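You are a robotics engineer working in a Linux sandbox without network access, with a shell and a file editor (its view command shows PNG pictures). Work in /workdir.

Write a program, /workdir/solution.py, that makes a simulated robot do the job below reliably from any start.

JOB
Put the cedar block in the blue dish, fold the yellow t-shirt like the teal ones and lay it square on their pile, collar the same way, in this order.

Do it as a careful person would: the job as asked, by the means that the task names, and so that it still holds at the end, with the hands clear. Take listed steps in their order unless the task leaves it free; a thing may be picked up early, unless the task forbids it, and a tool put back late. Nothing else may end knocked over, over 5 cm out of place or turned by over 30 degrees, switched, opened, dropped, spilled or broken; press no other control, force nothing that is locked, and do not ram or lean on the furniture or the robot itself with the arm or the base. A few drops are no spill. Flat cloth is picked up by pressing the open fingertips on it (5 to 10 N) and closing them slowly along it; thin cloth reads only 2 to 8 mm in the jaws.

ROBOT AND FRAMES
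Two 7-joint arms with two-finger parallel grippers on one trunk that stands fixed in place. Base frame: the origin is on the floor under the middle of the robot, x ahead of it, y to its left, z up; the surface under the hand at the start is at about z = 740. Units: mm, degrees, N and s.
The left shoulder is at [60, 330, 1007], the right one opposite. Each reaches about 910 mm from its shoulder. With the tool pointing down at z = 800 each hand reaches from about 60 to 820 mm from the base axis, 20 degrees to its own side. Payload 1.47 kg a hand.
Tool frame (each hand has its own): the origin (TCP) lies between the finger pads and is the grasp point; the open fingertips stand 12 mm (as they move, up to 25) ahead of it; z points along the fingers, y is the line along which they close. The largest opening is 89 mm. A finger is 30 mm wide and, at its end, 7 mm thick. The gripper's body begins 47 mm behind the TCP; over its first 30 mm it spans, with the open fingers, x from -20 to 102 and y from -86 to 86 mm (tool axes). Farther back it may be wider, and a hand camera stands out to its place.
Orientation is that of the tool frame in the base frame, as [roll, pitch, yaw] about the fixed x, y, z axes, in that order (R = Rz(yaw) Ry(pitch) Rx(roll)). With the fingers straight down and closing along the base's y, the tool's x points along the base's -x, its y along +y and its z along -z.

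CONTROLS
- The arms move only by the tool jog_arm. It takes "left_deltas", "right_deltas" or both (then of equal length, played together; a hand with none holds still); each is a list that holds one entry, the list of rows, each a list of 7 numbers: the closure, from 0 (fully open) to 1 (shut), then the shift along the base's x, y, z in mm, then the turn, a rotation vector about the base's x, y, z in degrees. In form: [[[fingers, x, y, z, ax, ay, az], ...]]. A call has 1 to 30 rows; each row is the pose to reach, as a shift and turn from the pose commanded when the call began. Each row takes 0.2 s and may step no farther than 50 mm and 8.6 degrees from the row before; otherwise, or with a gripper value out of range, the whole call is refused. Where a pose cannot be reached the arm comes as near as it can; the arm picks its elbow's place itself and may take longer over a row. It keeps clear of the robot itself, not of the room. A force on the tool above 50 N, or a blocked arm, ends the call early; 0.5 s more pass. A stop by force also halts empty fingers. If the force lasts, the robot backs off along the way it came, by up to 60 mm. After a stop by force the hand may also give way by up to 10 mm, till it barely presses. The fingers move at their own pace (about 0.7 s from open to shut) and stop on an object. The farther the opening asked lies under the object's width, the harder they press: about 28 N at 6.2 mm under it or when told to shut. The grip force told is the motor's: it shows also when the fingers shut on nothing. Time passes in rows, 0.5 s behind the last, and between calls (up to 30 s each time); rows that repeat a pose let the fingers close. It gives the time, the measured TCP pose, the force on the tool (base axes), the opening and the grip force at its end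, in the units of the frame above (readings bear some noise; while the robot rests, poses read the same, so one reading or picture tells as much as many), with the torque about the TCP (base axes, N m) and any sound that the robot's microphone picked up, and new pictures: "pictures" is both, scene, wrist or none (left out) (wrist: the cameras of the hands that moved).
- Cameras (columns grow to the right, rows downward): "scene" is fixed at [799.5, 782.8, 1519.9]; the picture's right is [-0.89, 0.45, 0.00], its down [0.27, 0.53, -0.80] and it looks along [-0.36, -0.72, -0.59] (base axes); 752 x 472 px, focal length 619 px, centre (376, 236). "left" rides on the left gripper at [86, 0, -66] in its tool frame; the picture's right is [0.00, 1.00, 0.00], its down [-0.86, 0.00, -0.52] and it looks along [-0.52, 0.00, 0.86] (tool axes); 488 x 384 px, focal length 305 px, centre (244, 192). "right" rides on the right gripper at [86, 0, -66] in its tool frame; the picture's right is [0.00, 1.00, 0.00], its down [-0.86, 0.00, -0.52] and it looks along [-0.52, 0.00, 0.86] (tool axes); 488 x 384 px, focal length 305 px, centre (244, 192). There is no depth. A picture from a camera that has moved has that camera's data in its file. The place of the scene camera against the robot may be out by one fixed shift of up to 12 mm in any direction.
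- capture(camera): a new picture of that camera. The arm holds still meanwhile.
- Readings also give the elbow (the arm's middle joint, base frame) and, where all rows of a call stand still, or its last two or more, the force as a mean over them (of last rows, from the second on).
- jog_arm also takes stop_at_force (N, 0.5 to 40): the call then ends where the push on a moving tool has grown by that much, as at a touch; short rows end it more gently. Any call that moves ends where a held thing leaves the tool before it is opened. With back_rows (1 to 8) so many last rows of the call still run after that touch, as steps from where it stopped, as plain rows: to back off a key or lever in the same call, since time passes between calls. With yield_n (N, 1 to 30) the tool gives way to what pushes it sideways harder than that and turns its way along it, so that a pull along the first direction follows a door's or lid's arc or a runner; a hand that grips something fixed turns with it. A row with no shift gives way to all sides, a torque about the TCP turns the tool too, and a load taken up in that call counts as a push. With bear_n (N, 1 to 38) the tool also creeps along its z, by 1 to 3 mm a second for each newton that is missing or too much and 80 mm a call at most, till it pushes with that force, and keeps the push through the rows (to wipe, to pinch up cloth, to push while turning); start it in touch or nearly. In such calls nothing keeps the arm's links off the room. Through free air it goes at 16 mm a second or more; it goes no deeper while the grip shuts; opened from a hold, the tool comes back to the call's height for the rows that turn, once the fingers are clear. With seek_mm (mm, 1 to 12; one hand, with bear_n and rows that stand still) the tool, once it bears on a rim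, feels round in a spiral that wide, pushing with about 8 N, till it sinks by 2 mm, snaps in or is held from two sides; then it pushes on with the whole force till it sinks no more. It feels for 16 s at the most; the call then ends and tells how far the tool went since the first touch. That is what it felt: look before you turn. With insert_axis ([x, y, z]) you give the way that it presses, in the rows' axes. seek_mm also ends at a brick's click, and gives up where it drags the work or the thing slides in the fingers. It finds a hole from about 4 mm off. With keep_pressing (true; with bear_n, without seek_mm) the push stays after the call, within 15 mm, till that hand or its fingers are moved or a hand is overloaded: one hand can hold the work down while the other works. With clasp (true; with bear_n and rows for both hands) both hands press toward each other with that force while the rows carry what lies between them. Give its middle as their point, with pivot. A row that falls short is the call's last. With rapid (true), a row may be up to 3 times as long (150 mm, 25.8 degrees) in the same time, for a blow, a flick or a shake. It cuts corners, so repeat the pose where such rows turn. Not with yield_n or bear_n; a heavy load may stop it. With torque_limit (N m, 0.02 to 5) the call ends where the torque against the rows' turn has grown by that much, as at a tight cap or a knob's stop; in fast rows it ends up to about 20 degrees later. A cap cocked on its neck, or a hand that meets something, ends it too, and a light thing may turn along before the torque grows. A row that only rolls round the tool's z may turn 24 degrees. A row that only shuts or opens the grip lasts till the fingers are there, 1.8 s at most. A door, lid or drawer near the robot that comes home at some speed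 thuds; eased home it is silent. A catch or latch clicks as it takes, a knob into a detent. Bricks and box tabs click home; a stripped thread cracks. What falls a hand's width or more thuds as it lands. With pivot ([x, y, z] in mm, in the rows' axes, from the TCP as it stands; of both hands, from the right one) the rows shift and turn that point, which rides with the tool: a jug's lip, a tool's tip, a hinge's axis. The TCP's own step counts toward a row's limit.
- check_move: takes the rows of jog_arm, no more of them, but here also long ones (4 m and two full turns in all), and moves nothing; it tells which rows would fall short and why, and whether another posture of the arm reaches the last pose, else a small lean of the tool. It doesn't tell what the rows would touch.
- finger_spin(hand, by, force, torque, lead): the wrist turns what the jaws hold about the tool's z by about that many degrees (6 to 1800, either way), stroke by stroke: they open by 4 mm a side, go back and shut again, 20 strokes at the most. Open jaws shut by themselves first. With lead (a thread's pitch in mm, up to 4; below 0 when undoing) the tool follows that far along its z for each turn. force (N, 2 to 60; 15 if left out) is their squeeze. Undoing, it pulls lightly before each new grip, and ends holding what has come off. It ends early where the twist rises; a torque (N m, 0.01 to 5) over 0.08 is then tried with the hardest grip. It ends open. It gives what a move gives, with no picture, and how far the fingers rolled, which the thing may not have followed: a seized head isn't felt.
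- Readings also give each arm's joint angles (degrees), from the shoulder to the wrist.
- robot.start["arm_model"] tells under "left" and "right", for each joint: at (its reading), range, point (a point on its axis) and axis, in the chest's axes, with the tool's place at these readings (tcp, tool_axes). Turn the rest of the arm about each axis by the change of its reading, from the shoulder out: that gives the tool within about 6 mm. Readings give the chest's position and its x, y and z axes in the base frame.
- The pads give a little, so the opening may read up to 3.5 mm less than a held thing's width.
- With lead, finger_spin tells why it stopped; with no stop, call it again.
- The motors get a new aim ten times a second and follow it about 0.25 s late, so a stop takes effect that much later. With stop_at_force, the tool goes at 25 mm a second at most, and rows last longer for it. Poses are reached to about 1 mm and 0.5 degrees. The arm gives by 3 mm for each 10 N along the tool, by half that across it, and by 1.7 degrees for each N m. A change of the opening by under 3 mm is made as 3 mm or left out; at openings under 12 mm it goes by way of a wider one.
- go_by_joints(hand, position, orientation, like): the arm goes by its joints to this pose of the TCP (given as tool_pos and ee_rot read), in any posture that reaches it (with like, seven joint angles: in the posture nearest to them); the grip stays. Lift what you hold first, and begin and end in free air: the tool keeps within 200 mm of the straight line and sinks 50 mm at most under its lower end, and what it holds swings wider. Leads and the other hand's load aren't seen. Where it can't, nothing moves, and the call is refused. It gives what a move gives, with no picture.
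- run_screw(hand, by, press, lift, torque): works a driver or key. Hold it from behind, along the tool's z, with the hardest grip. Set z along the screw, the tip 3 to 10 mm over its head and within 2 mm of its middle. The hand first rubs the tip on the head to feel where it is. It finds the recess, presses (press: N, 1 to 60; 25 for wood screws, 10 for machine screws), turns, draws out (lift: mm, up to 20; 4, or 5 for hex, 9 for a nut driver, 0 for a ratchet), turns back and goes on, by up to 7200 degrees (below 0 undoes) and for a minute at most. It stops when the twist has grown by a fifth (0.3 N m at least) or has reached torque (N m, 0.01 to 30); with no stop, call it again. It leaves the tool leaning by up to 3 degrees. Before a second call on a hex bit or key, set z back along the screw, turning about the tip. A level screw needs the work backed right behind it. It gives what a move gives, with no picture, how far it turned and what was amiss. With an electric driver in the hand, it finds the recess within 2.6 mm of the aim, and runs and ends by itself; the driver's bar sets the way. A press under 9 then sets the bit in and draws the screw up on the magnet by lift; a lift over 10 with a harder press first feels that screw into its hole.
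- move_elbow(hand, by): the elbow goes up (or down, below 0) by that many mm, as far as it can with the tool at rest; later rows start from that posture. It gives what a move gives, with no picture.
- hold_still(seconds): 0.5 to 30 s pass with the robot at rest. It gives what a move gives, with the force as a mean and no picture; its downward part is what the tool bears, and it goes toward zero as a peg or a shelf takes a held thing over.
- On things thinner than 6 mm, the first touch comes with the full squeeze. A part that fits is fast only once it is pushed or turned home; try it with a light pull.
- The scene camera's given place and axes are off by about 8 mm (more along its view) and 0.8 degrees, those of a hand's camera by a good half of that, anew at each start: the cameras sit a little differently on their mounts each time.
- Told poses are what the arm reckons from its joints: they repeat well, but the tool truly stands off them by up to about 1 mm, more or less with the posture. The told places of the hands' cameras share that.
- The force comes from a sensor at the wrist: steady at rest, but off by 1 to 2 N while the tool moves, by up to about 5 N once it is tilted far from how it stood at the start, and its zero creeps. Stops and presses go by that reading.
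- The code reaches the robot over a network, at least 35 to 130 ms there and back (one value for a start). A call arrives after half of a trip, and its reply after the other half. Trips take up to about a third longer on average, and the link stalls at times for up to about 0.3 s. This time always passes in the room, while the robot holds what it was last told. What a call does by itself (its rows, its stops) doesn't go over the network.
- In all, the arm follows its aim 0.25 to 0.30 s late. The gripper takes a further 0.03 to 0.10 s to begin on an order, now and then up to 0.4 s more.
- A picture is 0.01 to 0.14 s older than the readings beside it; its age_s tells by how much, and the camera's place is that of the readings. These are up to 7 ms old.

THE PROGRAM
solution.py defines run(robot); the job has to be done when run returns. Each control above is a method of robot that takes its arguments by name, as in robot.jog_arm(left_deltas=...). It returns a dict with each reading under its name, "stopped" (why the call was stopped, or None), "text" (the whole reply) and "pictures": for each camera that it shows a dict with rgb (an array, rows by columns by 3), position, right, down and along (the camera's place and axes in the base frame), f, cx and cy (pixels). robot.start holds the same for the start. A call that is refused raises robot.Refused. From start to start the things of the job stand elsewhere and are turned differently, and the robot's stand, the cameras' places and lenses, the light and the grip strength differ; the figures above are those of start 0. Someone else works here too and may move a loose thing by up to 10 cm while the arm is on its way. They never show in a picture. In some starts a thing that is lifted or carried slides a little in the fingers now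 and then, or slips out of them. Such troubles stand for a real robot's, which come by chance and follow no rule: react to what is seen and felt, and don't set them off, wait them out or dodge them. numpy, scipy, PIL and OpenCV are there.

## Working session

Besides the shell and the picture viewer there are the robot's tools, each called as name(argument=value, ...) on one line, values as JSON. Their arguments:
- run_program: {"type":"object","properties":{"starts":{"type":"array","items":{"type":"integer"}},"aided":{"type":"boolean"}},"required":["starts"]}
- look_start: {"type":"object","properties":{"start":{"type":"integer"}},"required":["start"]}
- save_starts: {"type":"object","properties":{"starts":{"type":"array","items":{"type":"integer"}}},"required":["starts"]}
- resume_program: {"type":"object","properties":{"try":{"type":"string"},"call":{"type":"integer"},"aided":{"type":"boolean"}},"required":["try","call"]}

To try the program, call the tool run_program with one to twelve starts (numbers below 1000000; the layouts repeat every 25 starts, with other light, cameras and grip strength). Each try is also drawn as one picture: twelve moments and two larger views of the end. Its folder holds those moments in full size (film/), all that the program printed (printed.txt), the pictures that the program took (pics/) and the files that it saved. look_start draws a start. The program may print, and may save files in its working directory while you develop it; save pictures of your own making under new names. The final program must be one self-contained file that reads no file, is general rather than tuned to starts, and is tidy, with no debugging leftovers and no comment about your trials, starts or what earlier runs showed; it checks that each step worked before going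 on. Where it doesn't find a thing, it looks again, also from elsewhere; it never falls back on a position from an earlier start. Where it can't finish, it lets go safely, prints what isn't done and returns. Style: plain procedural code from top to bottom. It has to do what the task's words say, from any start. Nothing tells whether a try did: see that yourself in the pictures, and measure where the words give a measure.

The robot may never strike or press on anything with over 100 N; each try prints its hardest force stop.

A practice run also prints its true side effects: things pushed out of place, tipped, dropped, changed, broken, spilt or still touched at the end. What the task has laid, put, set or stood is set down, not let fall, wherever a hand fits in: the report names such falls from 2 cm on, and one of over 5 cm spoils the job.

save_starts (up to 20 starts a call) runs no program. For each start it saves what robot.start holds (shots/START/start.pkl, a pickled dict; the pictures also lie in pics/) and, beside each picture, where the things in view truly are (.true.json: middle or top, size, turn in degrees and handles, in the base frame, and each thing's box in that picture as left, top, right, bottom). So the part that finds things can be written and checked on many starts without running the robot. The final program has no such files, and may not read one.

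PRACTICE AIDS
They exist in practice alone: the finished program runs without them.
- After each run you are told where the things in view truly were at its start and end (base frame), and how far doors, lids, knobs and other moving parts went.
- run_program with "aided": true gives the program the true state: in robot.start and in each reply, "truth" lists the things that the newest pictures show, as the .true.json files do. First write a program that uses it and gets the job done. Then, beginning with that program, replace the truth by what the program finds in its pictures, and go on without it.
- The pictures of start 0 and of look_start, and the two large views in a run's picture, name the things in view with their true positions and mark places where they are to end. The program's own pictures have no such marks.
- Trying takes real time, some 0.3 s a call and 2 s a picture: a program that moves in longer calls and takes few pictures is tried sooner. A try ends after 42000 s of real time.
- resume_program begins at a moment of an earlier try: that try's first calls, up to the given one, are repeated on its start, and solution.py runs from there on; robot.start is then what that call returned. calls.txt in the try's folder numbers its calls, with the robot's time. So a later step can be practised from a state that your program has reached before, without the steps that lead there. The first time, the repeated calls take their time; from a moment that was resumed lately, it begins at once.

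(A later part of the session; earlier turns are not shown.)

View /workdir/tmp/a.png

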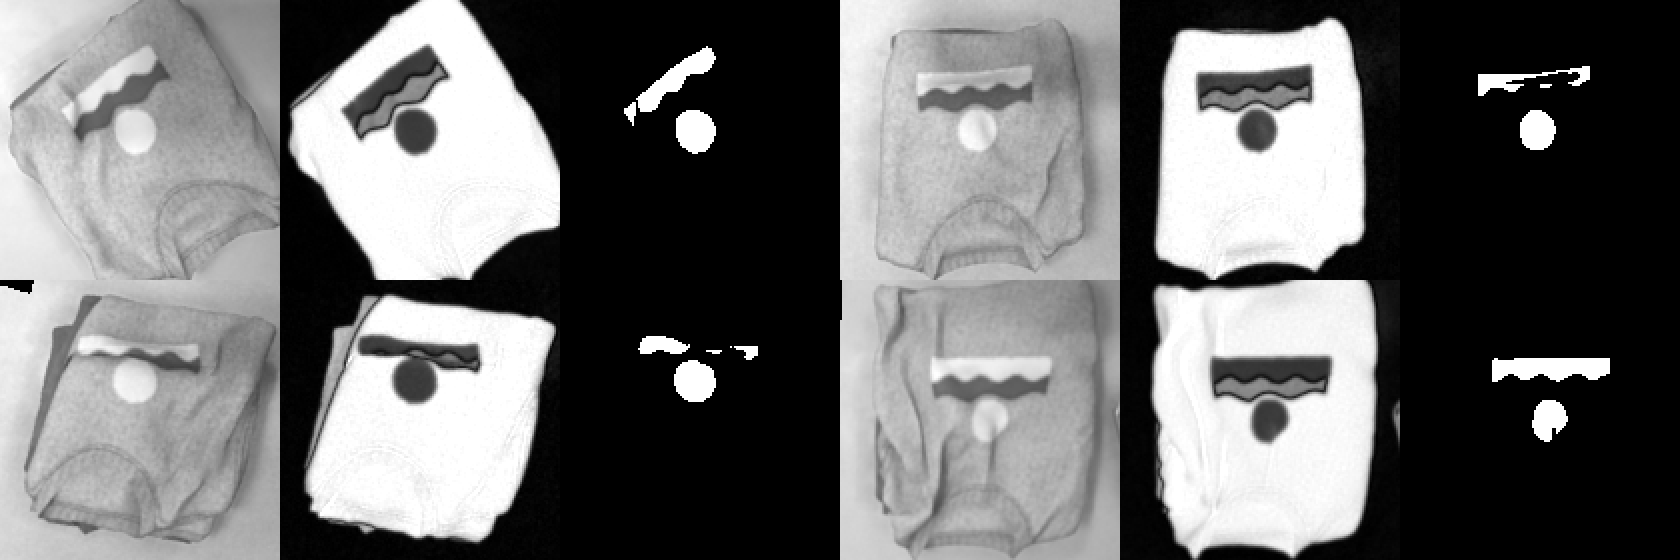

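```bash
cd /workdir; wc -l dev/core.py; sed -n 1,420p dev/core.py
```

```text
1317 dev/core.py
"""Put the cedar block in the blue dish, then fold the yellow t-shirt and lay it on the teal pile.

The shirt is opened by hanging it from its corners until it lies flat with the chest up. It is then
folded in half, and its sides are folded under as it is draped on the pile. The hand cameras look at
it after every step, and what they show decides the next one. Units: mm, degrees, N.
"""
import cv2
import numpy as np
from scipy import ndimage as ndi
from scipy.spatial.transform import Rotation as Rot

HANDS = ("left", "right")
SHOULDER = {"left": np.array([60.0, 330, 1007]), "right": np.array([60.0, -330, 1007])}
WRIST_RANGE = (230, 636)  # distances from the shoulder that the wrist can keep
CAMERA = np.array([86.0, 0, -66])  # place of a hand's camera in the tool frame
CAMERA_DIP = 31  # angle between that camera's view and the fingers
TABLE = 740.0
OPEN, PINCH_GAP = 89.0, 40.0
SWEEP = 75  # hanging cloth is drawn this far sideways as it touches down, so that its end trails behind
BLOCK, DISH, FOLDED = (70, 40), (130, 100), (236, 210)
CELL = 2.0  # the table is mapped from above on this grid
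GRID = np.stack(np.meshgrid(np.arange(140, 1080, CELL), np.arange(-1400, 760, CELL), indexing="ij"), -1)

# Lowest hue, highest hue, least saturation and least brightness, with the table taken as white.
CEDAR, YELLOW, TEAL = (5, 31, .33, .3), (31, 60, .3, .12), (150, 196, .25, .1)
BLUE, OTHER = (200, 226, .2, .1), (60, 260, .18, .1)

# The t-shirt's pattern, measured down from the top of its collar and out from its centre line.
HALF_WIDTH, PRINT_DEPTH, FOLD_DEPTH, SIDE_FOLD, COLLAR_PINCH, DIAGONAL = 167, 196, 233, 105, 56, 530
MIRROR = np.array([1, -1])
SHOULDER_SEAM, CUFF, HEM = np.array([(46, 150), (138, 248), (472, HALF_WIDTH)])
CORNERS = {"shoulder": SHOULDER_SEAM, "hem": HEM}
WAIST = np.array([FOLD_DEPTH, HALF_WIDTH - 20])
HALF = np.array([(8, 0), (0, 56), SHOULDER_SEAM, CUFF, (202, 208), (190, HALF_WIDTH), HEM])
OUTLINE = np.vstack([HALF, HALF[:0:-1] * MIRROR])
RIM = np.vstack([np.linspace(p, q, 1 + int(np.hypot(*(p - q)) / 30), endpoint=False) for p, q in zip(OUTLINE, np.roll(OUTLINE, -1, axis=0))])
MIDDLE = np.array([250, 0])
SHEET = np.vstack([MIDDLE + share * (RIM - MIDDLE) for share in np.arange(1, 11) / 10])
MOST_STEPS = 26

# The hands' way over the pile that folds both sides of the shirt under: offset toward the held side, and height.
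DRAPE = [(25, 370), (25, 350), (-141, 193), (-141, 183), (-25, 95), (51, 40), (89, 14)]

arms = {}  # the robot, and each hand's pose, opening and camera corrections
room = {}  # what is known of the table and the things on it
exec(open("/workdir/dev/hooks.py").read()) #H


# ---------------------------------------------------------------- geometry

def unit(degrees):
    return np.stack([np.cos(np.radians(degrees)), np.sin(np.radians(degrees))], -1)


def azimuth(v):
    return np.degrees(np.arctan2(v[..., 1], v[..., 0]))


def length(v):
    return np.linalg.norm(v, axis=-1)


def wrap(degrees, period=360):
    return (degrees + period / 2) % period - period / 2


def shifted(origin, heading, ahead, left=0):
    """The point so far ahead of and to the left of origin, as seen along heading."""
    return origin + np.asarray(ahead)[..., None] * unit(heading) + np.asarray(left)[..., None] * unit(heading + 90)


def local(points, origin, heading):
    """How far points lie ahead of and to the left of origin."""
    return (points - origin) @ unit(heading), (points - origin) @ unit(heading + 90)


def attitude(yaw, tilt=0):
    """Fingers down with the camera toward yaw, their tips swung that way by tilt."""
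    return Rot.from_euler("xyz", [180, -tilt, yaw], degrees=True)


def fingertips(gap):
    """How far the fingertips stand ahead of the TCP."""
    return 25 - 13 * (gap / OPEN) ** 2


def overreach(offset, axis):
    """By how much the wrist leaves its range with the TCP at offset from the shoulder and the tool along axis."""
    d = offset - 247 * axis
    along = (d * axis).sum(-1)
    wrist = np.hypot(along, np.sqrt(np.maximum((d * d).sum(-1) - along ** 2, 0)) - 76)
    return np.maximum(0, np.maximum(wrist - WRIST_RANGE[1], WRIST_RANGE[0] - wrist))


def within_reach(hand, point, rot):
    """The orientation nearest to rot, leaning from or toward the shoulder, in which the hand reaches point."""
    offset = point - SHOULDER[hand]
    if overreach(offset, rot.apply([0, 0, 1])) == 0:
        return rot
    leans = np.arange(-40, 100)
    turns = Rot.from_rotvec(np.outer(leans, [*unit(azimuth(offset) - 90), 0]), degrees=True)
    return turns[int(np.argmin(100 * overreach(offset, turns.apply(rot.apply([0, 0, 1]))) + abs(leans)))] * rot


def pinch_table():
    """Best yaw, tilt and cost of a pinch with level fingertips, by distance (cm) and wanted yaw (5 degrees).

    Angles count from the direction away from the shoulder.
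    """
    yaw, tilt = (a.ravel() for a in np.meshgrid(np.arange(-140, 141, 5.), np.arange(-24, 57, 2.)))
    axis = np.column_stack([unit(yaw) * np.sin(np.radians(tilt))[:, None], -np.cos(np.radians(tilt))])
    askew = wrap(yaw - np.arange(0, 360, 5)[:, None])
    table = []
    for distance in range(0, 1000, 10):
        miss = overreach(np.array([distance, 0, TABLE + 20 - SHOULDER["left"][2]]), axis)
        cost = (askew / 12) ** 2 + (tilt / 10) ** 2 + (yaw / 80) ** 4 + np.where(miss > 0, 1000 + 10 * miss, 0)
        table.append(np.column_stack([yaw[cost.argmin(1)], tilt[cost.argmin(1)], cost.min(1)]))
    return np.array(table)


PINCHES = pinch_table()


def pinch_pose(hand, xy, yaw, either_way=True):
    """Yaw, tilt and cost of a pinch at xy that comes nearest to the wanted yaw or, if allowed, to its opposite."""
    offset = xy - SHOULDER[hand][:2]
    twist = wrap(yaw - azimuth(offset), 180 if either_way else 360)
    best = PINCHES[np.minimum(np.ceil(length(offset) / 10), 99).astype(int), np.round(twist / 5).astype(int) % 72]
    return best[..., 0] + azimuth(offset), best[..., 1], best[..., 2]


# ---------------------------------------------------------------- moving

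def note(reply):
    for hand in HANDS:
        if hand + "_tool_pos" in reply:
            arms[hand].update(at=np.array(reply[hand + "_tool_pos"], float), width=reply[hand + "_grip_width"],
                              rot=Rot.from_euler("xyz", reply[hand + "_ee_rot"], degrees=True), joints=reply[hand + "_joint angles"])
    heard(reply) #D
    return reply


def pose(hand):
    return arms[hand]["at"], arms[hand]["rot"], arms[hand]["gap"]


def deltas(rows):
    """Each hand's poses, given as (place, orientation, opening), in the form that the robot takes."""
    return {hand + "_deltas": [[[float(v) for v in (1 - gap / OPEN, *(place - arms[hand]["at"]),
                                                    *(rot * arms[hand]["rot"].inv()).as_rotvec(degrees=True))]
                                for place, rot, gap in poses]] for hand, poses in rows.items()}


def play(rows, **options):
    """One call of jog_arm."""
    reply = arms["robot"].jog_arm(**deltas(rows), **{"pictures": "none", **options})
    for hand, poses in rows.items():
        arms[hand]["gap"] = poses[-1][2]
    return note(reply)


def can_reach(stops):
    """Tells whether the arms can go through stops, each a dict of the hands' poses, clear of each other."""
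    try:
        text = arms["robot"].check_move(**deltas({h: [stop[h] for stop in stops] for h in stops[0]}))["text"]
    except arms["robot"].Refused:
        log("check refused") #D
        return False
    log("check", len(stops), text[:330].replace("\n", " ")) #D
    return "fall short" not in text


def between(start, goal, step):
    """Rows that take the hands from one stop to the next in a straight line, leaning where their reach asks for it."""
    def apart(a, b):
        return max(max(length(a[h][0] - b[h][0]) / step, np.degrees((a[h][1] * b[h][1].inv()).magnitude()) / 8.4) for h in goal)

    def part_way(hand, t):
        (at, rot, _), (to, end_rot, gap) = start[hand], goal[hand]
        place = at + t * (to - at)
        return place, within_reach(hand, place, Rot.from_rotvec(t * (end_rot * rot.inv()).as_rotvec()) * rot), gap
    count = int(np.ceil(max(1, apart(start, goal))))
    rows = [start]
    for t in np.arange(1, count + 1) / count:
        row, last = {h: part_way(h, t) for h in goal}, rows[-1]
        parts = int(np.ceil(max(1, apart(last, row) - .01)))
        rows += [{h: (last[h][0] + s * (row[h][0] - last[h][0]), Rot.from_rotvec(s * (row[h][1] * last[h][1].inv()).as_rotvec()) * last[h][1],
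                      row[h][2]) for h in goal} for s in np.arange(1, parts + 1) / parts]
    return rows[1:]


def move(stops, step=48, **options):
    """Go through stops, each a dict of the hands' poses. A stop that can't be reached is passed over."""
    hands = list(stops[0])
    while True:
        rows = []
        for number, stop in enumerate(stops):
            rows += [(number, row) for row in between(rows[-1][1] if rows else {h: pose(h) for h in hands}, stop, step)]
        sent = rows[:30]
        reply = play({h: [row[h] for _, row in sent] for h in hands}, **options)
        off = [max(length(row[h][0] - arms[h]["at"]) for h in hands) for _, row in sent]
        if reply["stopped"]:
            return reply
        if off[-1] < 12:
            stops = stops[rows[30][0]:] if len(rows) > 30 else []
        else:
            log("SHORT", np.argmin(off), "of", len(off), round(off[-1]), reply["text"][:300]) #D
            stops = stops[sent[int(np.argmin(off))][0] + 1:]
        if not stops:
            return reply


def grip(hands, gap):
    play({h: [(*pose(h)[:2], gap)] * 2 for h in hands})


def touch_down(hand):
    """Lower the hand slowly until it meets something; tells whether it did."""
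    at, rot, gap = pose(hand)
    for _ in range(2):
        at = arms[hand]["at"]
        if play({hand: [(at - [0, 0, 3 * k], rot, gap) for k in range(1, 31)]}, stop_at_force=3)["stopped"]:
            return True
    return False


def free_hands():
    """Set down whatever the hands hold where they are, let go of it and lift them clear."""
    laden = [h for h in HANDS if arms[h]["gap"] < arms[h]["width"] - .8]
    if laden:
        move([{h: (np.array([*at[:2], min(at[2], room["pile_top"] + 70)]), rot, gap) for h, (at, rot, gap) in zip(laden, map(pose, laden))}])
    for hand in laden:
        touch_down(hand)
        grip([hand], min(arms[hand]["width"] + 25, OPEN))
    rise()


def camera_pose(place, tilt, yaw=0):
    """The hand's pose that puts its camera at place, looking down and by tilt toward yaw."""
    rot = attitude(yaw, CAMERA_DIP + tilt)
    return np.array(place, float) - rot.apply(CAMERA), rot, OPEN


def rise():
    """Lift both hands well clear of the table."""
    if min(arms[h]["at"][2] for h in HANDS) < TABLE + 200:
        move([{h: (np.array([*at[:2], max(at[2], TABLE + 220)]), rot, gap) for h, (at, rot, gap) in zip(HANDS, map(pose, HANDS))}])


def make_ready(hand, bearing):
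    """Put an arm into its upright posture, with the hand held out at this bearing from the shoulder."""
    place = np.array([*shifted(SHOULDER[hand][:2], bearing, 560), TABLE + 300])
    try:
        note(arms["robot"].go_by_joints(hand=hand, position=place.tolist(), orientation=[180, -10, bearing], like=[bearing, 10, 0, 95, 0, 80, 0]))
    except arms["robot"].Refused:
        log("ready refused") #D
        move([{hand: (place, attitude(bearing, 10), arms[hand]["gap"])}])


def make_room_for(hand):
    rise()
    make_ready(HANDS[hand == "left"], -25 if hand == "left" else 25)


def take_turn(hand):
    make_room_for(hand)
    make_ready(hand, -25 if hand == "left" else 10)


def both_ready():
    rise()
    make_ready("right", -5)
    make_ready("left", -25)


# ---------------------------------------------------------------- seeing

def photos(stops):
    """Move, and take a picture with each hand that moved, corrected for its camera's colour cast and mount."""
    reply = move(stops + stops[-1:], pictures="wrist")
    shots = {}
    for hand in stops[0]:
        shot = dict(reply["pictures"].get(hand) or arms["robot"].capture(camera=hand)["pictures"][hand])
        keep(hand, shot, reply) #D
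        rgb = cv2.GaussianBlur(shot["rgb"].astype("f4"), (0, 0), .6) + 1
        if "grey" not in arms[hand]:
            grey = rgb[rgb.min(2) > .68 * rgb.max(2)]
            arms[hand]["grey"] = np.median(grey[grey.sum(1) >= np.percentile(grey.sum(1), 60)], axis=0)
        shot["rgb"] = rgb / arms[hand]["grey"]
        shot["position"] = shot["position"] + arms[hand]["mount"] @ np.array([shot["down"], shot["right"]])
        shots[hand] = shot
    return shots


def top_view(shots, z, grid=GRID):
    """Hue, saturation and brightness over the grid at height z; zero where nothing is seen."""
    view, best = np.zeros((*grid.shape[:2], 3), "f4"), np.zeros(grid.shape[:2])
    for shot in shots:
        ray = np.dstack([grid, np.full(best.shape, z)]) - shot["position"]
        depth = np.maximum(ray @ shot["along"], 1)
        u, v = (shot[c] - .5 + shot["f"] * (ray @ shot[axis]) / depth for c, axis in (("cx", "right"), ("cy", "down")))
        rows, columns = shot["rgb"].shape[:2]
        beside_fingers = (v < shot["cy"] + 44) | (abs(u - shot["cx"]) < 100)
        worth = np.minimum(np.minimum(u, columns - 1 - u), 8 * np.minimum(v, rows - 1 - v)) * beside_fingers
        view[worth > best] = cv2.remap(shot["rgb"], u.astype("f4"), v.astype("f4"), cv2.INTER_LINEAR)[worth > best]
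        best = np.maximum(best, worth)
    return cv2.cvtColor(view, cv2.COLOR_RGB2HSV)


def coloured(view, colour):
    return (view[..., 0] > colour[0]) & (view[..., 0] < colour[1]) & (view[..., 1] > colour[2]) & (view[..., 2] > colour[3])


def pale(view, saturation):
    return (view[..., 1] < saturation) & (view[..., 2] > .4)


def blobs(mask):
    """The few largest patches of a mask."""
    labels, _ = ndi.label(ndi.binary_opening(mask))
    return [labels == 1 + k for k in np.argsort(-np.bincount(labels.ravel())[1:])[:4]]


def patches(view, colour, margin=5):
    """The largest patches of a colour that lie at least margin inside the table's edge, with their holes filled."""
    mask = ndi.binary_opening(coloured(view, colour) & (room["inside"] > margin))
    return [ndi.binary_fill_holes(blob) for blob in blobs(ndi.binary_closing(mask, iterations=3))] or [mask]


def area(mask):
    return mask.sum() * CELL ** 2


def distance_from(mask):
    """A chart of the distance from a mask, negative inside it."""
    return (ndi.distance_transform_edt(~mask) - ndi.distance_transform_edt(mask)) * CELL


def at_points(chart, points):
    """The values of a chart over GRID at these points."""
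    index = np.clip(np.round((points - GRID[0, 0]) / CELL).astype(int), 0, np.array(chart.shape) - 1)
    return chart[index[..., 0], index[..., 1]]


def rectangle(mask):
    """Centre, direction of the long side, length and width of the least rectangle round a mask."""
    centre, size, angle = cv2.minAreaRect(GRID[mask].astype("f4"))
    return np.array(centre), angle + 90 * (size[1] > size[0]), max(size), min(size)


def find_box(shots, colour, z, sides, near=None):
    """Centre and direction of the thing of this colour that shows with about these sides; of several, the nearest."""
    found = []
    for mask in patches(top_view(shots, z), colour, 20):
        if area(mask) > .4 * sides[0] * sides[1]:
            centre, angle, long, short = rectangle(mask)
            log("box", colour[0], centre.round(), round(angle), round(long), round(short)) #D
            if abs(long - sides[0]) < 25 and abs(short - sides[1]) < 20:
                found.append((centre, angle))
    return min(found, key=lambda box: 0 if near is None else length(box[0] - near), default=None)


def find_print(view, garment, toward=None):
    """Centre of the print's white band, direction of the collar and the cloth's shear, if the print lies flat in view.

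    The sun above the band tells where the collar is. It may be covered if toward gives that direction roughly.
    """
    printed = pale(view, .28) & ndi.binary_erosion(garment, iterations=4)
    white = [GRID[b] for b in blobs(printed & (view[..., 2] > .7 * view[printed, 2].max(initial=0)))[:2] if area(b) > 600]
    if not white:
        return None
    band, *suns = sorted(white, key=lambda points: -np.trace(np.cov(points.T)))
    centre = band.mean(0)
    heading = azimuth(np.linalg.eigh(np.cov(band.T))[1][:, 0])
    log("print", centre.round(), round(wrap(heading), 1), "sun", [np.round(local(sun.mean(0), centre, heading)) for sun in suns], "band", np.ptp(local(band, centre, heading), axis=1).round(), toward) #D
    if np.ptp(local(band, centre, heading)[1]) < 88:
        return None
    for collar in (wrap(heading), wrap(heading + 180)):
        up, aside = local(suns[0].mean(0), centre, collar) if suns else (0, 0)
        if 36 < up < 66 and abs(aside) < 12:
            return centre, collar, aside / up
        if toward is not None and abs(wrap(collar - toward)) < 20:
            return centre, collar, 0
    return None


def corners(shirt):
    """The corners of the shirt's outline, each as (place, outward azimuth, sharpness); a straight edge would score 0.5."""
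    disc = cv2.getStructuringElement(cv2.MORPH_ELLIPSE, (41, 41)).astype("f4")
    sharp = (1 - cv2.filter2D(shirt.astype("f4"), -1, disc / disc.sum())) * shirt
    points, found = GRID[shirt], []
    while not found or sharp.max() > .58:
        place = GRID.reshape(-1, 2)[sharp.argmax()]
        found.append((place, azimuth(place - points[length(points - place) < 55].mean(0)), sharp.max()))
        sharp[length(GRID - place) < 55] = 0
    return found


def cover(shirt, origin, heading, ahead, left):
    """The share of a rectangle, given by its ranges ahead and to the left of origin, that the shirt covers."""
    return at_points(shirt, shifted(origin, heading, *np.meshgrid(np.linspace(*ahead, 15), np.linspace(*left, 15)))).mean()


# ---------------------------------------------------------------- the room

def unfold_arms():
    """Bring both arms into an elbow-up posture with the cameras in front."""
    for hand, place, like in (("left", [400, 480, 1100], [-15, -30, 0, 110, 0, 80, 0]),
                              ("right", [430, -380, 1130], [-5, -35, 0, 115, 0, 70, 0])):
        note(arms["robot"].go_by_joints(hand=hand, position=place, orientation=[180, 0, 0], like=like))


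def calibrate_cameras():
    """Turn each camera about the vertical: how far the table seems to shift tells the error of its mount."""
    yaws = (-35, 35)
    pairs = [photos([{"left": camera_pose([450, 220, 1350], 8, yaw), "right": camera_pose([450, -480, 1350], 8, yaw)}])
             for yaw in yaws]
    for hand in HANDS:
        views = [top_view([pair[hand]], TABLE) for pair in pairs]
        both = ndi.binary_erosion((views[0][..., 2] > 0) & (views[1][..., 2] > 0), iterations=16)
```

```bash
cd /workdir; sed -n 420,860p dev/core.py
```

```text
        both = ndi.binary_erosion((views[0][..., 2] > 0) & (views[1][..., 2] > 0), iterations=16)
        window = ndi.gaussian_filter(both.astype("f4"), 6)
        charts = [ndi.gaussian_laplace(view[..., 2], 2) * window for view in views]
        match = cv2.matchTemplate(np.pad(charts[1], 12), charts[0], cv2.TM_CCORR)
        shift = (np.array(np.unravel_index(ndi.zoom(match, 97 / 25).argmax(), (97, 97))) / 4 - 12) * CELL
        turned = [np.column_stack([unit(yaw), unit(yaw + 90)]) for yaw in yaws]
        arms[hand]["mount"] = np.linalg.solve(turned[1] - turned[0], shift)
        log("mount", hand, arms[hand]["mount"].round(1)) #D


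def overview(y, x=None, apart=410):
    """Pictures from high above with one camera over y and the other one beside it."""
    x = np.clip(room["front"] + 120, 420, 510) if x is None else x
    tilt = np.clip(azimuth(np.array([660, room.get("back", 1000) + 15 - x])) - 32, -4, 14)
    ys = {"left": y, "right": min(y - apart, -200)} if y > -20 else {"left": max(y + apart, 40), "right": max(y, -720)}
    clear = {h: (arms[h]["at"] + [0, 0, 60 * (arms[h]["at"][2] < TABLE + 200)], *pose(h)[1:]) for h in HANDS}
    shots = photos([clear, {h: camera_pose([x, ys[h], 1400], tilt) for h in HANDS}])
    return list(shots.values())


def map_table(shots):
    """Find the table's edges; tells whether it was seen."""
    top = ndi.binary_opening(pale(top_view(shots, TABLE), .12), np.ones((15, 15)))
    points = GRID[top & (top.sum(1) * CELL > 260)[:, None] & (top.sum(0) * CELL > 160)]
    if len(points) * CELL ** 2 < 2e5:
        return False
    low, high = np.percentile(points, .15, axis=0), np.percentile(points, 99.85, axis=0)
    room.update(front=low[0], back=high[0], inside=np.minimum(GRID - low, high - GRID).min(2), others=np.zeros(GRID.shape[:2], bool))
    log("table", low, high) #D
    return True


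def map_pile(shots):
    """Find the pile by the print on top of it, and how much it and the other things are in the way; tells whether it was seen."""
    view = top_view(shots, room["pile_top"])
    chest = find_print(view, patches(view, TEAL)[0])
    if chest is None:
        return False
    room["pile"] = shifted(*chest[:2], 85), chest[1]
    ahead, left = local(GRID, *room["pile"])
    room["from_pile"] = distance_from((abs(ahead) < FOLDED[0] / 2 + 2) & (abs(left) < FOLDED[1] / 2 + 2))
    view = top_view(shots, TABLE + 12)
    in_sight = (view[..., 2] > 0) & (distance_from(patches(view, YELLOW)[0]) > 20)
    room["others"][in_sight] = (coloured(view, OTHER) & (room["inside"] > 10) & (room["from_pile"] > 30))[in_sight]
    room["free"] = np.minimum(room["from_pile"], distance_from(ndi.binary_opening(room["others"], iterations=3)))
    room["clutter"] = (np.clip(15 - room["free"], 0, 60) + 4 * np.clip(15 - room["from_pile"], 0, 40)
                       + 4 * np.maximum(0, GRID[..., 0] + 20 - room["back"]))
    room.update(pile_size=np.array(FOLDED)) #D
    log("pile", room["pile"]) #D
    return True


def search(found, places):
    """Look from one place after another until found(pictures) gives something; the pictures add up."""
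    shots = []
    for place in places:
        shots = overview(*place) + shots
        result = found(shots)
        if result:
            return result
    return None


def surface(xy, margin):
    """The height of what lies within margin of xy."""
    if at_points(room["from_pile"], xy) < margin:
        return room["pile_top"]
    return TABLE + 16 * (at_points(room["free"], xy) < margin)


# ---------------------------------------------------------------- the block

def block_and_dish(shots):
    """The block, the dish and whether the block lies on the pile."""
    block, dish = find_box(shots, CEDAR, room["pile_top"] + 10, BLOCK), find_box(shots, BLUE, TABLE + 14, DISH)
    pile = GRID[patches(top_view(shots, room["pile_top"]), TEAL)[0]]
    on_pile = bool(block) and (length(pile - block[0]) < 55).sum() * CELL ** 2 > 3000
    if not on_pile:
        block = find_box(shots, CEDAR, TABLE + 14, BLOCK)
    return (block, dish, on_pile) if block and dish else None


def block_grip(block, dish):
    """The easiest way to take the block and to set it along the dish: hand, yaw from its length, tilt, yaw in the dish."""
    ways = []
    for hand in HANDS:
        offsets = [np.array([*xy, z]) - SHOULDER[hand] for xy, z in ((block[0], TABLE + 55), (dish[0], TABLE + 25))]
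        for turn in (0, 90, 180, 270):
            for askew in (0, -20, 20):
                yaws = (block[1] + turn, block[1] + wrap(dish[1] - block[1], 180) + turn + askew)
                twist = max(abs(wrap(yaw - azimuth(offset))) for yaw, offset in zip(yaws, offsets))
                for tilt in range(-20, 46, 5):
                    miss = sum(overreach(offset, attitude(yaw, tilt).apply([0, 0, 1])) for yaw, offset in zip(yaws, offsets))
                    cost = 5 * miss + abs(tilt) + abs(askew) / 2 + turn % 180 / 4 + twist / 20 + max(0, twist - 120)
                    ways.append((cost, hand, turn, tilt, turn + askew))
    return min(ways)[1:]


def peek(hand, point, rot, gap):
    """A close picture of point, from a little way back along the fingers."""
    place = np.array(point) - rot.apply([17, 0, 174])
    return list(photos([{hand: (place, rot, gap)}]).values())


def home_in(hand, thing, colour, z, sides, turn, tilt):
    """Look closely at a thing until it is seen where it was last taken to be; gives its centre and direction."""
    for _ in range(4):
        seen = find_box(peek(hand, [*thing[0], z], attitude(thing[1] + turn, tilt), arms[hand]["gap"]), colour, z, sides, thing[0])
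        if seen is None:
            return None
        moved = length(seen[0] - thing[0])
        thing = (seen[0], thing[1] + wrap(seen[1] - thing[1], 180))
        if moved < 20:
            return thing
    return None


def find_dish_holding(hand, dish, turn, tilt):
    """Home in on the dish, with wider looks round its last place if it has been moved away."""
    for step in ([0, 0], [0, 90], [0, -90], [90, 0], [-90, 0]):
        seen = home_in(hand, (dish[0] + step, dish[1]), BLUE, TABLE + 14, DISH, turn, tilt)
        if seen:
            return seen
    return None


def carry_block(block, dish, on_pile):
    """One attempt at taking the block to the dish; tells whether it was set down there."""
    hand, turn, tilt, turn_in_dish = block_grip(block, dish)
    log("block grip", hand, turn, tilt, turn_in_dish) #D
    take_turn(hand)
    width = BLOCK[0] if turn % 180 else BLOCK[1]
    gap = arms[hand]["gap"] = min(width + 26, OPEN)
    under = room["pile_top"] if on_pile else TABLE
    block = home_in(hand, block, CEDAR, under + 12, BLOCK, turn, tilt)
    if block is None:
        return False
    rot = attitude(block[1] + turn, tilt)
    aim = np.array([*block[0], under + 8]) - rot.apply([0, 0, 20])
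    move([{hand: (aim + [0, 0, 40], rot, gap)}])
    if not touch_down(hand):
        return False
    felt = arms[hand]["at"][2] + rot.apply([-15 * np.sign(tilt), 0, fingertips(gap)])[2]
    log("felt", felt) #D
    taken_at = arms[hand]["at"] + [0, 0, fingertips(width) - fingertips(gap) + 3]
    move([{hand: (taken_at, rot, gap)}])
    grip([hand], width - 12)
    if abs(arms[hand]["width"] - width + 2) > 5:
        grip([hand], gap)
        return False
    if on_pile:
        room["pile_top"] = felt
    move([{hand: (taken_at + [0, 0, 45], rot, width - 12)}])
    dish = find_dish_holding(hand, (dish[0], block[1] + wrap(dish[1] - block[1], 180)), turn_in_dish, tilt)
    if dish:
        rot = attitude(dish[1] + turn_in_dish, tilt)
        aim = np.array([*dish[0], TABLE + 8]) - rot.apply([0, 0, 20])
    move([{hand: (aim + [0, 0, 35], rot, width - 12)}])
    set_down = arms[hand]["width"] > width - 8 and touch_down(hand) and dish is not None
    grip([hand], width + 10)
    return set_down


def put_block_in_dish():
    """Tells whether the block has come to lie in the dish. One that slips in is taken again and set down."""
    set_down = True
    for attempt in range(7):
        seen = search(block_and_dish, [(room["dish"][1] - 100,), (-150,), (420,), (150, 560), (-450,)])
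        if seen is None:
            return False
        block, dish, _ = seen
        room["dish"] = dish[0]
        ahead, left = local(block[0], *dish)
        log("block in dish?", round(ahead), round(left)) #D
        if abs(ahead) < 24 and abs(left) < 19 and abs(wrap(block[1] - dish[1], 180)) < 40 and (set_down or attempt > 3):
            return True
        if attempt < 6:
            set_down = carry_block(*seen)
    return False


# ---------------------------------------------------------------- handling cloth

def pinch_cost(hand, xy, yaw, either_way=True):
    """How awkward a pinch at xy is: for reach, for the table's edges and for things under the fingers or the hand."""
    _, tilt, cost = pinch_pose(hand, xy, yaw, either_way)
    behind = shifted(xy, azimuth(xy - SHOULDER[hand][:2]), -70)
    return (cost + (np.maximum(0, length(xy - SHOULDER[hand][:2]) - 790) / 12) ** 2 + np.clip(50 - at_points(room["free"], xy), 0, 45) ** 2 / 20
            + np.maximum(0, 40 - at_points(room["inside"], xy)) ** 2 / 10
            + np.maximum(0, xy[..., 0] + 125 - tilt - room["back"]) ** 2 / 10
            + (tilt > 36) * np.maximum(0, 50 - at_points(room["from_pile"], behind)))


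def pair_cost(left, right):
    """How awkward it is to pinch these two spots, with the jaws closing square to the line between them."""
    line = azimuth(left - right)
    return pinch_cost("left", left, line) + pinch_cost("right", right, line) + (wrap(line - 90) / 65) ** 4


def carry_cost(hand, xy, z):
    """How awkward it is to hold cloth at this place."""
    far = np.hypot(length(xy - SHOULDER[hand][:2]), z - SHOULDER[hand][2])
    return ((np.maximum(0, far - 760) / 35) ** 2 + 30 * np.maximum(0, far - 890) + (np.maximum(0, 340 - far) / 20) ** 2
            + 5 * np.maximum(0, xy[..., 0] + 115 - room["back"]) + 5 * np.maximum(0, 205 - xy[..., 0]))


def grasp_at(hand, spot, inward, yaw, either_way=True, least_tilt=-90):
    """A planned pinch. Its tip is the point of the fingertips, in the tool frame, that meets the cloth."""
    yaw, tilt, _ = pinch_pose(hand, spot, yaw, either_way)
    tilt = max(tilt, least_tilt)
    return dict(spot=spot, inward=inward, yaw=yaw, tilt=tilt, tip=np.array([np.clip(-.8 * tilt, -12, 12), 0, 24]))


def approach(grasps):
    """The stops that bring the open fingertips down to just over the cloth."""
    def over(hand, grasp, height):
        rot = attitude(grasp["yaw"], grasp["tilt"])
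        place = np.array([*grasp["spot"], surface(grasp["spot"], 50) + height]) - rot.apply(grasp["tip"])
        return place, within_reach(hand, place, rot) if height > 50 else rot, PINCH_GAP
    return [{h: over(h, g, height) for h, g in grasps.items()} for height in (115, 24, 4)]


def held_point(hand, tip):
    return (arms[hand]["at"] + arms[hand]["rot"].apply(tip))[:2]


def pinch(grasps):
    """Pinch the cloth as planned, and again further inward where a hand comes up empty; tells whether all hold it."""
    empty = list(grasps)
    for _ in range(3):
        log("pinch", {h: (g["spot"].round(), round(g["yaw"]), g["tilt"]) for h, g in grasps.items() if h in empty}) #D
        move(approach({h: grasps[h] for h in empty}))
        rows = {}
        for hand in empty:
            if surface(grasps[hand]["spot"], 50) > surface(grasps[hand]["spot"], -10):
                touch_down(hand)
            # The finger on the other hand's side stays put, so that the cloth between the hands isn't strained.
            at, rot, _ = pose(hand)
            line = sum(g["spot"] - grasps[hand]["spot"] for g in grasps.values())
            jaws = rot.apply([0, 1, 0])
            slide = jaws * (jaws[:2] @ line) / max(length(line), 1) * PINCH_GAP / 2
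            rows[hand] = [(at + t * slide, rot, (1 - t) * PINCH_GAP) for t in (0, .25, .5, .75, 1, 1)]
        play(rows, bear_n=6)
        empty = [h for h in empty if arms[h]["width"] < 1.5]
        if not empty:
            for hand, grasp in grasps.items():
                grasp["spot"] = held_point(hand, grasp["tip"])
            return True
        let_go(empty)
        for hand in empty:
            grasps[hand]["spot"] = shifted(grasps[hand]["spot"], grasps[hand]["inward"], 12)
    let_go([h for h in grasps if h not in empty])
    return False


def let_go(hands):
    if hands:
        opened = {h: (*pose(h)[:2], PINCH_GAP + 5) for h in hands}
        move([opened, opened, {h: (at - rot.apply([0, 0, 35]) + [0, 0, 35], rot, gap) for h, (at, rot, gap) in opened.items()}])


def holds(hands):
    return all(arms[h]["width"] > .8 for h in hands)


def hold_of(grasps, slack=0, lean=24):
    """The middle between the hands, the heading square to their line, and each hand's grasp as seen in that frame.

    A hand keeps its tilt only where that takes its wrist away from the other hand.
    """
    spots = [grasps[h]["spot"] for h in HANDS if h in grasps]
    middle, heading = np.mean(spots, axis=0), wrap(azimuth(spots[0] - spots[-1]) - 90) if len(spots) > 1 else 0
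    hold = {}
    for hand, g in grasps.items():
        left = local(g["spot"], middle, heading)[1]
        away = g["tilt"] * (unit(g["yaw"]) @ (middle - g["spot"])) > 0
        hold[hand] = dict(left=left - np.sign(left) * slack / 2, yaw=g["yaw"] - heading, tilt=min(g["tilt"], 35) * away, tip=g["tip"], lean=lean)
    return middle, heading, hold


def holding(hold, middle, heading, z):
    """The stop at which the fingertips of a hold stand about middle, at height z.

    Where one hand is behind the other, each leans to its own side.
    """
    stop = {}
    for hand, g in hold.items():
        point = np.array([*shifted(middle, heading, 0, g["left"]), z[hand] if isinstance(z, dict) else z])
        lean = g["lean"] * np.sign(g["left"]) * np.sin(np.radians(heading))
        rot = Rot.from_rotvec([*lean * unit(heading + 90), 0], degrees=True) * attitude(heading + g["yaw"], g["tilt"])
        rot = within_reach(hand, point - within_reach(hand, point, rot).apply(g["tip"]), rot)
        stop[hand] = (point - rot.apply(g["tip"]), rot, 0)
    return stop


def swing(hold, start, goal):
    """Stops that carry a hold from start to goal, each (middle, heading, height), keeping the hands' distance."""
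    count = 1 + int(abs(goal[1] - start[1]) / 30)
    return [holding(hold, *(a + (b - a) * k / count for a, b in zip(start, goal))) for k in range(count + 1)]


def hanging(points, a, b):
    """How far points of the pattern lie toward a from the middle, and how deep they hang, when it is held at a and b."""
    along, across = local(points, (a + b) / 2, azimuth(a - b))
    return along, abs(across)


def plan_lays(held, drop, least_run, body, next_cost, senses, may_overhang=False):
    """Ways to lay down cloth that hangs by drop, so that it lies clear and can be taken next.

    The hands run sideways while they sink; after a short run the cloth's low end is bunched or hangs over the table's
    edge. Places on the cloth are given as (left, depth): body lists some, and next_cost is handed a function that puts
    them on the table. A way is (cost, where the hands finish, their heading, the sense in which the cloth then lies
    from them along it, the length of their run).
    """
    _, held_heading, hold = held
    places = GRID[::10, ::10][(room["inside"][::10, ::10] > 26) & (abs(GRID[::10, ::10, 1] - room["work_y"]) < 500)]
    full_run, plans = drop + SWEEP + 40, []
    for heading in range(-100, 101, 10):
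        turn = heading * (len(hold) > 1)

        def hands_cost(middle, z):
            cost = 0
            for hand, g in hold.items():
                xy = shifted(middle, heading, 0, g["left"])
                twist = abs(turn + g["yaw"] - azimuth(xy - SHOULDER[hand][:2]))
                cost = cost + carry_cost(hand, xy, z) + np.maximum(0, twist - 130) ** 2 / 20
                if z < TABLE + 100:
                    cost = cost + np.clip(45 - at_points(room["from_pile"], xy), 0, 45) / 2 + np.maximum(0, 25 - at_points(room["inside"], xy)) ** 2 / 40
            return cost
        finish = (turn / 70) ** 4 + ((turn - held_heading) / 90) ** 4 + hands_cost(places, TABLE + 40)
        for sense, reluctance in senses.items():
            def spot(left, depth):
                return shifted(places, heading, sense * depth, left)
            overhang = np.maximum(0, room["front"] + 20 - spot(body[:, :1], body[:, 1:])[..., 0]).mean(0)
            cost = finish + reluctance + next_cost(spot) + ((overhang / 6) ** 2 if may_overhang else 6 * overhang)
            for run in np.linspace(least_run, full_run, 4):
                start = spot(0, run)
                lying = spot(body[:, :1], body[:, 1:] * (run - SWEEP / 2) / drop)
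                swept = at_points(room["clutter"], lying).mean(0) + 6 * np.maximum(0, 125 - length(lying - room["dish"])).max(0)
                beyond = np.maximum(0, room["front"] + 60 - start[:, 0])
                total = (cost + swept + hands_cost(start, TABLE + drop + 30) + ((full_run - run) / np.where(beyond > 60, 70, 40)) ** 2
                         + beyond / (30 if len(hold) > 1 else 2))
                plans.append((total.min(), places[total.argmin()], heading, sense, run))
    return sorted(plans, key=lambda plan: plan[0])


def lay_stops(held, drop, plan):
    """The stops that lift the cloth until it hangs free, and those that lay it down as planned."""
    (middle, held_heading, hold), (_, finish, heading, sense, run) = held, plan
    turn = heading * (len(hold) > 1)
    rise = 150 if len(hold) > 1 else drop + 40
    lift = swing(hold, (middle, held_heading, TABLE + rise), (shifted(finish, heading, sense * run), turn, TABLE + drop + 40))
    low = {h: surface(shifted(finish, heading, 0, g["left"]), 65) + 16 for h, g in hold.items()}
    slope = min(run - SWEEP, drop - 30)
    return lift, [holding(hold, shifted(finish, heading, sense * ahead), turn, {h: max(low[h], TABLE + height) for h in hold})
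                  for ahead, height in ((run, drop + 8), (run - SWEEP, drop - 40), (slope, slope - 20), (slope / 2, slope / 2 - 15), (0, 0))]


def spanning(held, span):
    return *held[:2], {h: dict(g, left=np.sign(g["left"]) * span / 2) for h, g in held[2].items()}


def lay_out(grasps, drop, plan, span=0):
    """Lift the pinched cloth, draw it taut (to span at most) and lay it down; tells whether the hands kept hold of it."""
    log("plan", *plan) #D
    held = hold_of(grasps)
    lift, _ = lay_stops(held, drop, plan)
    move(lift + lift[-1:] * 2)
    if holds(grasps) and span > 2 * held[2][min(grasps)]["left"] + 10:
        reply = move(lay_stops(spanning(held, span), drop, plan)[0][-1:], step=10, stop_at_force=4)
        reached = length(held_point("left", grasps["left"]["tip"]) - held_point("right", grasps["right"]["tip"]))
        log("taut", round(2 * held[2]["left"]["left"]), round(reached), round(span), bool(reply["stopped"])) #D
        held = spanning(held, reached - 8 * bool(reply["stopped"]))
    stops = lay_stops(held, drop, plan)[1]
    if move(stops, step=42)["stopped"]:
        move(stops[-1:])
    kept = holds(grasps)
    _, finish, heading, sense, run = plan
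    room.update(let_go_at={h: held_point(h, g["tip"]) for h, g in grasps.items()}, sense=sense, laid=run - SWEEP / 2,
                shirt_y=shifted(finish, heading, sense * drop / 2)[1])
    let_go(list(grasps))
    return kept


def pinch_pair(picks, leaning=()):
    """Pinches for the two hands' picks, with the jaws square to their line or else leaning to the hand's own shoulder."""
    line = azimuth(picks[0][0] - picks[1][0])
    return {h: grasp_at(h, spot, inward, azimuth(spot - SHOULDER[h][:2]) - 20 * np.sign(SHOULDER[h][1]), False, 30) if h in leaning
            else grasp_at(h, spot, inward, line) for h, (spot, inward, _) in zip(HANDS, picks)}


def pinches_in_reach(picks):
    near = HANDS[int(picks[1][0][0] < picks[0][0][0])]
    styles = (pinch_pair(picks, leaning) for leaning in ((), (near,), HANDS))
    return next((grasps for grasps in styles if can_reach(approach(grasps))), None)


def hangs(name, picks, following, lead=None, face=0, drop=None, least_run=None, stretch=25):
    """The ways to lift the shirt at two picks, each (spot, inward azimuth, point of the pattern), and to lay it afresh.

    following costs the next pinches, given a function that puts points of the pattern on the table. The face that is
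    uppermost toward lead stays so if face is positive and goes under if it is negative; its size tells how much that
    matters.
    """
    ways = []
    for left, right in (picks, picks[::-1]):
        awkward = pair_cost(left[0], right[0])
        if awkward > 300:
            continue
        span = max(length(left[0] - right[0]), length(left[2] - right[2]) * (stretch > 0))
        held = spanning(hold_of(pinch_pair((left, right))), span)
        body = np.column_stack(hanging(SHEET, left[2], right[2]))
        depth = drop or body[:, 1].max()
        body = np.unique(np.round(body / 70), axis=0) * 70
        sense = 1 if lead is None else int(np.sign(local(lead, *held[:2])[0] * (face or 1)))
        plans = plan_lays(held, depth, least_run or depth + 10, body, lambda spot: following(lambda point: spot(*hanging(point, left[2], right[2]))),
                          {sense: 0, -sense: abs(face)} if abs(face) < 500 else {sense: 0}, name in CORNERS)
        order = (left, right)
        ways += [dict(cost=awkward / 2 + plan[0], name=name, picks=order, span=span, stretch=stretch, drop=depth, plan=plan) for plan in plans]
    return ways


def hang(ways):
    """Carry out the cheapest of the ways that the arms can do. Gives its name or "lost", or None if there is none."""
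    ways, pinches, tried = sorted((way for way in ways if way["cost"] < 400), key=lambda way: way["cost"]), {}, []
    if ways:
        both_ready()
    for way in ways:
        picks, plan = way["picks"], way["plan"]
        if any(other["picks"] is picks and other["plan"][2:4] == plan[2:4] and other["plan"][4] < plan[4] + 80 for other in tried):
            continue
        if id(picks) not in pinches:
            pinches[id(picks)] = pinches_in_reach(picks)
        grasps = pinches[id(picks)]
        if not grasps:
            continue
        log(way["name"], "cost", round(way["cost"]), "drop", round(way["drop"]), [p[2].round() for p in picks], plan) #D
        if can_reach(approach(grasps) + sum(lay_stops(spanning(hold_of(grasps), way["span"]), way["drop"], plan), [])):
            room["held_by"] = [pick[2] for pick in picks]
            span = (way["span"] + way["stretch"]) * (way["stretch"] > 0)
```

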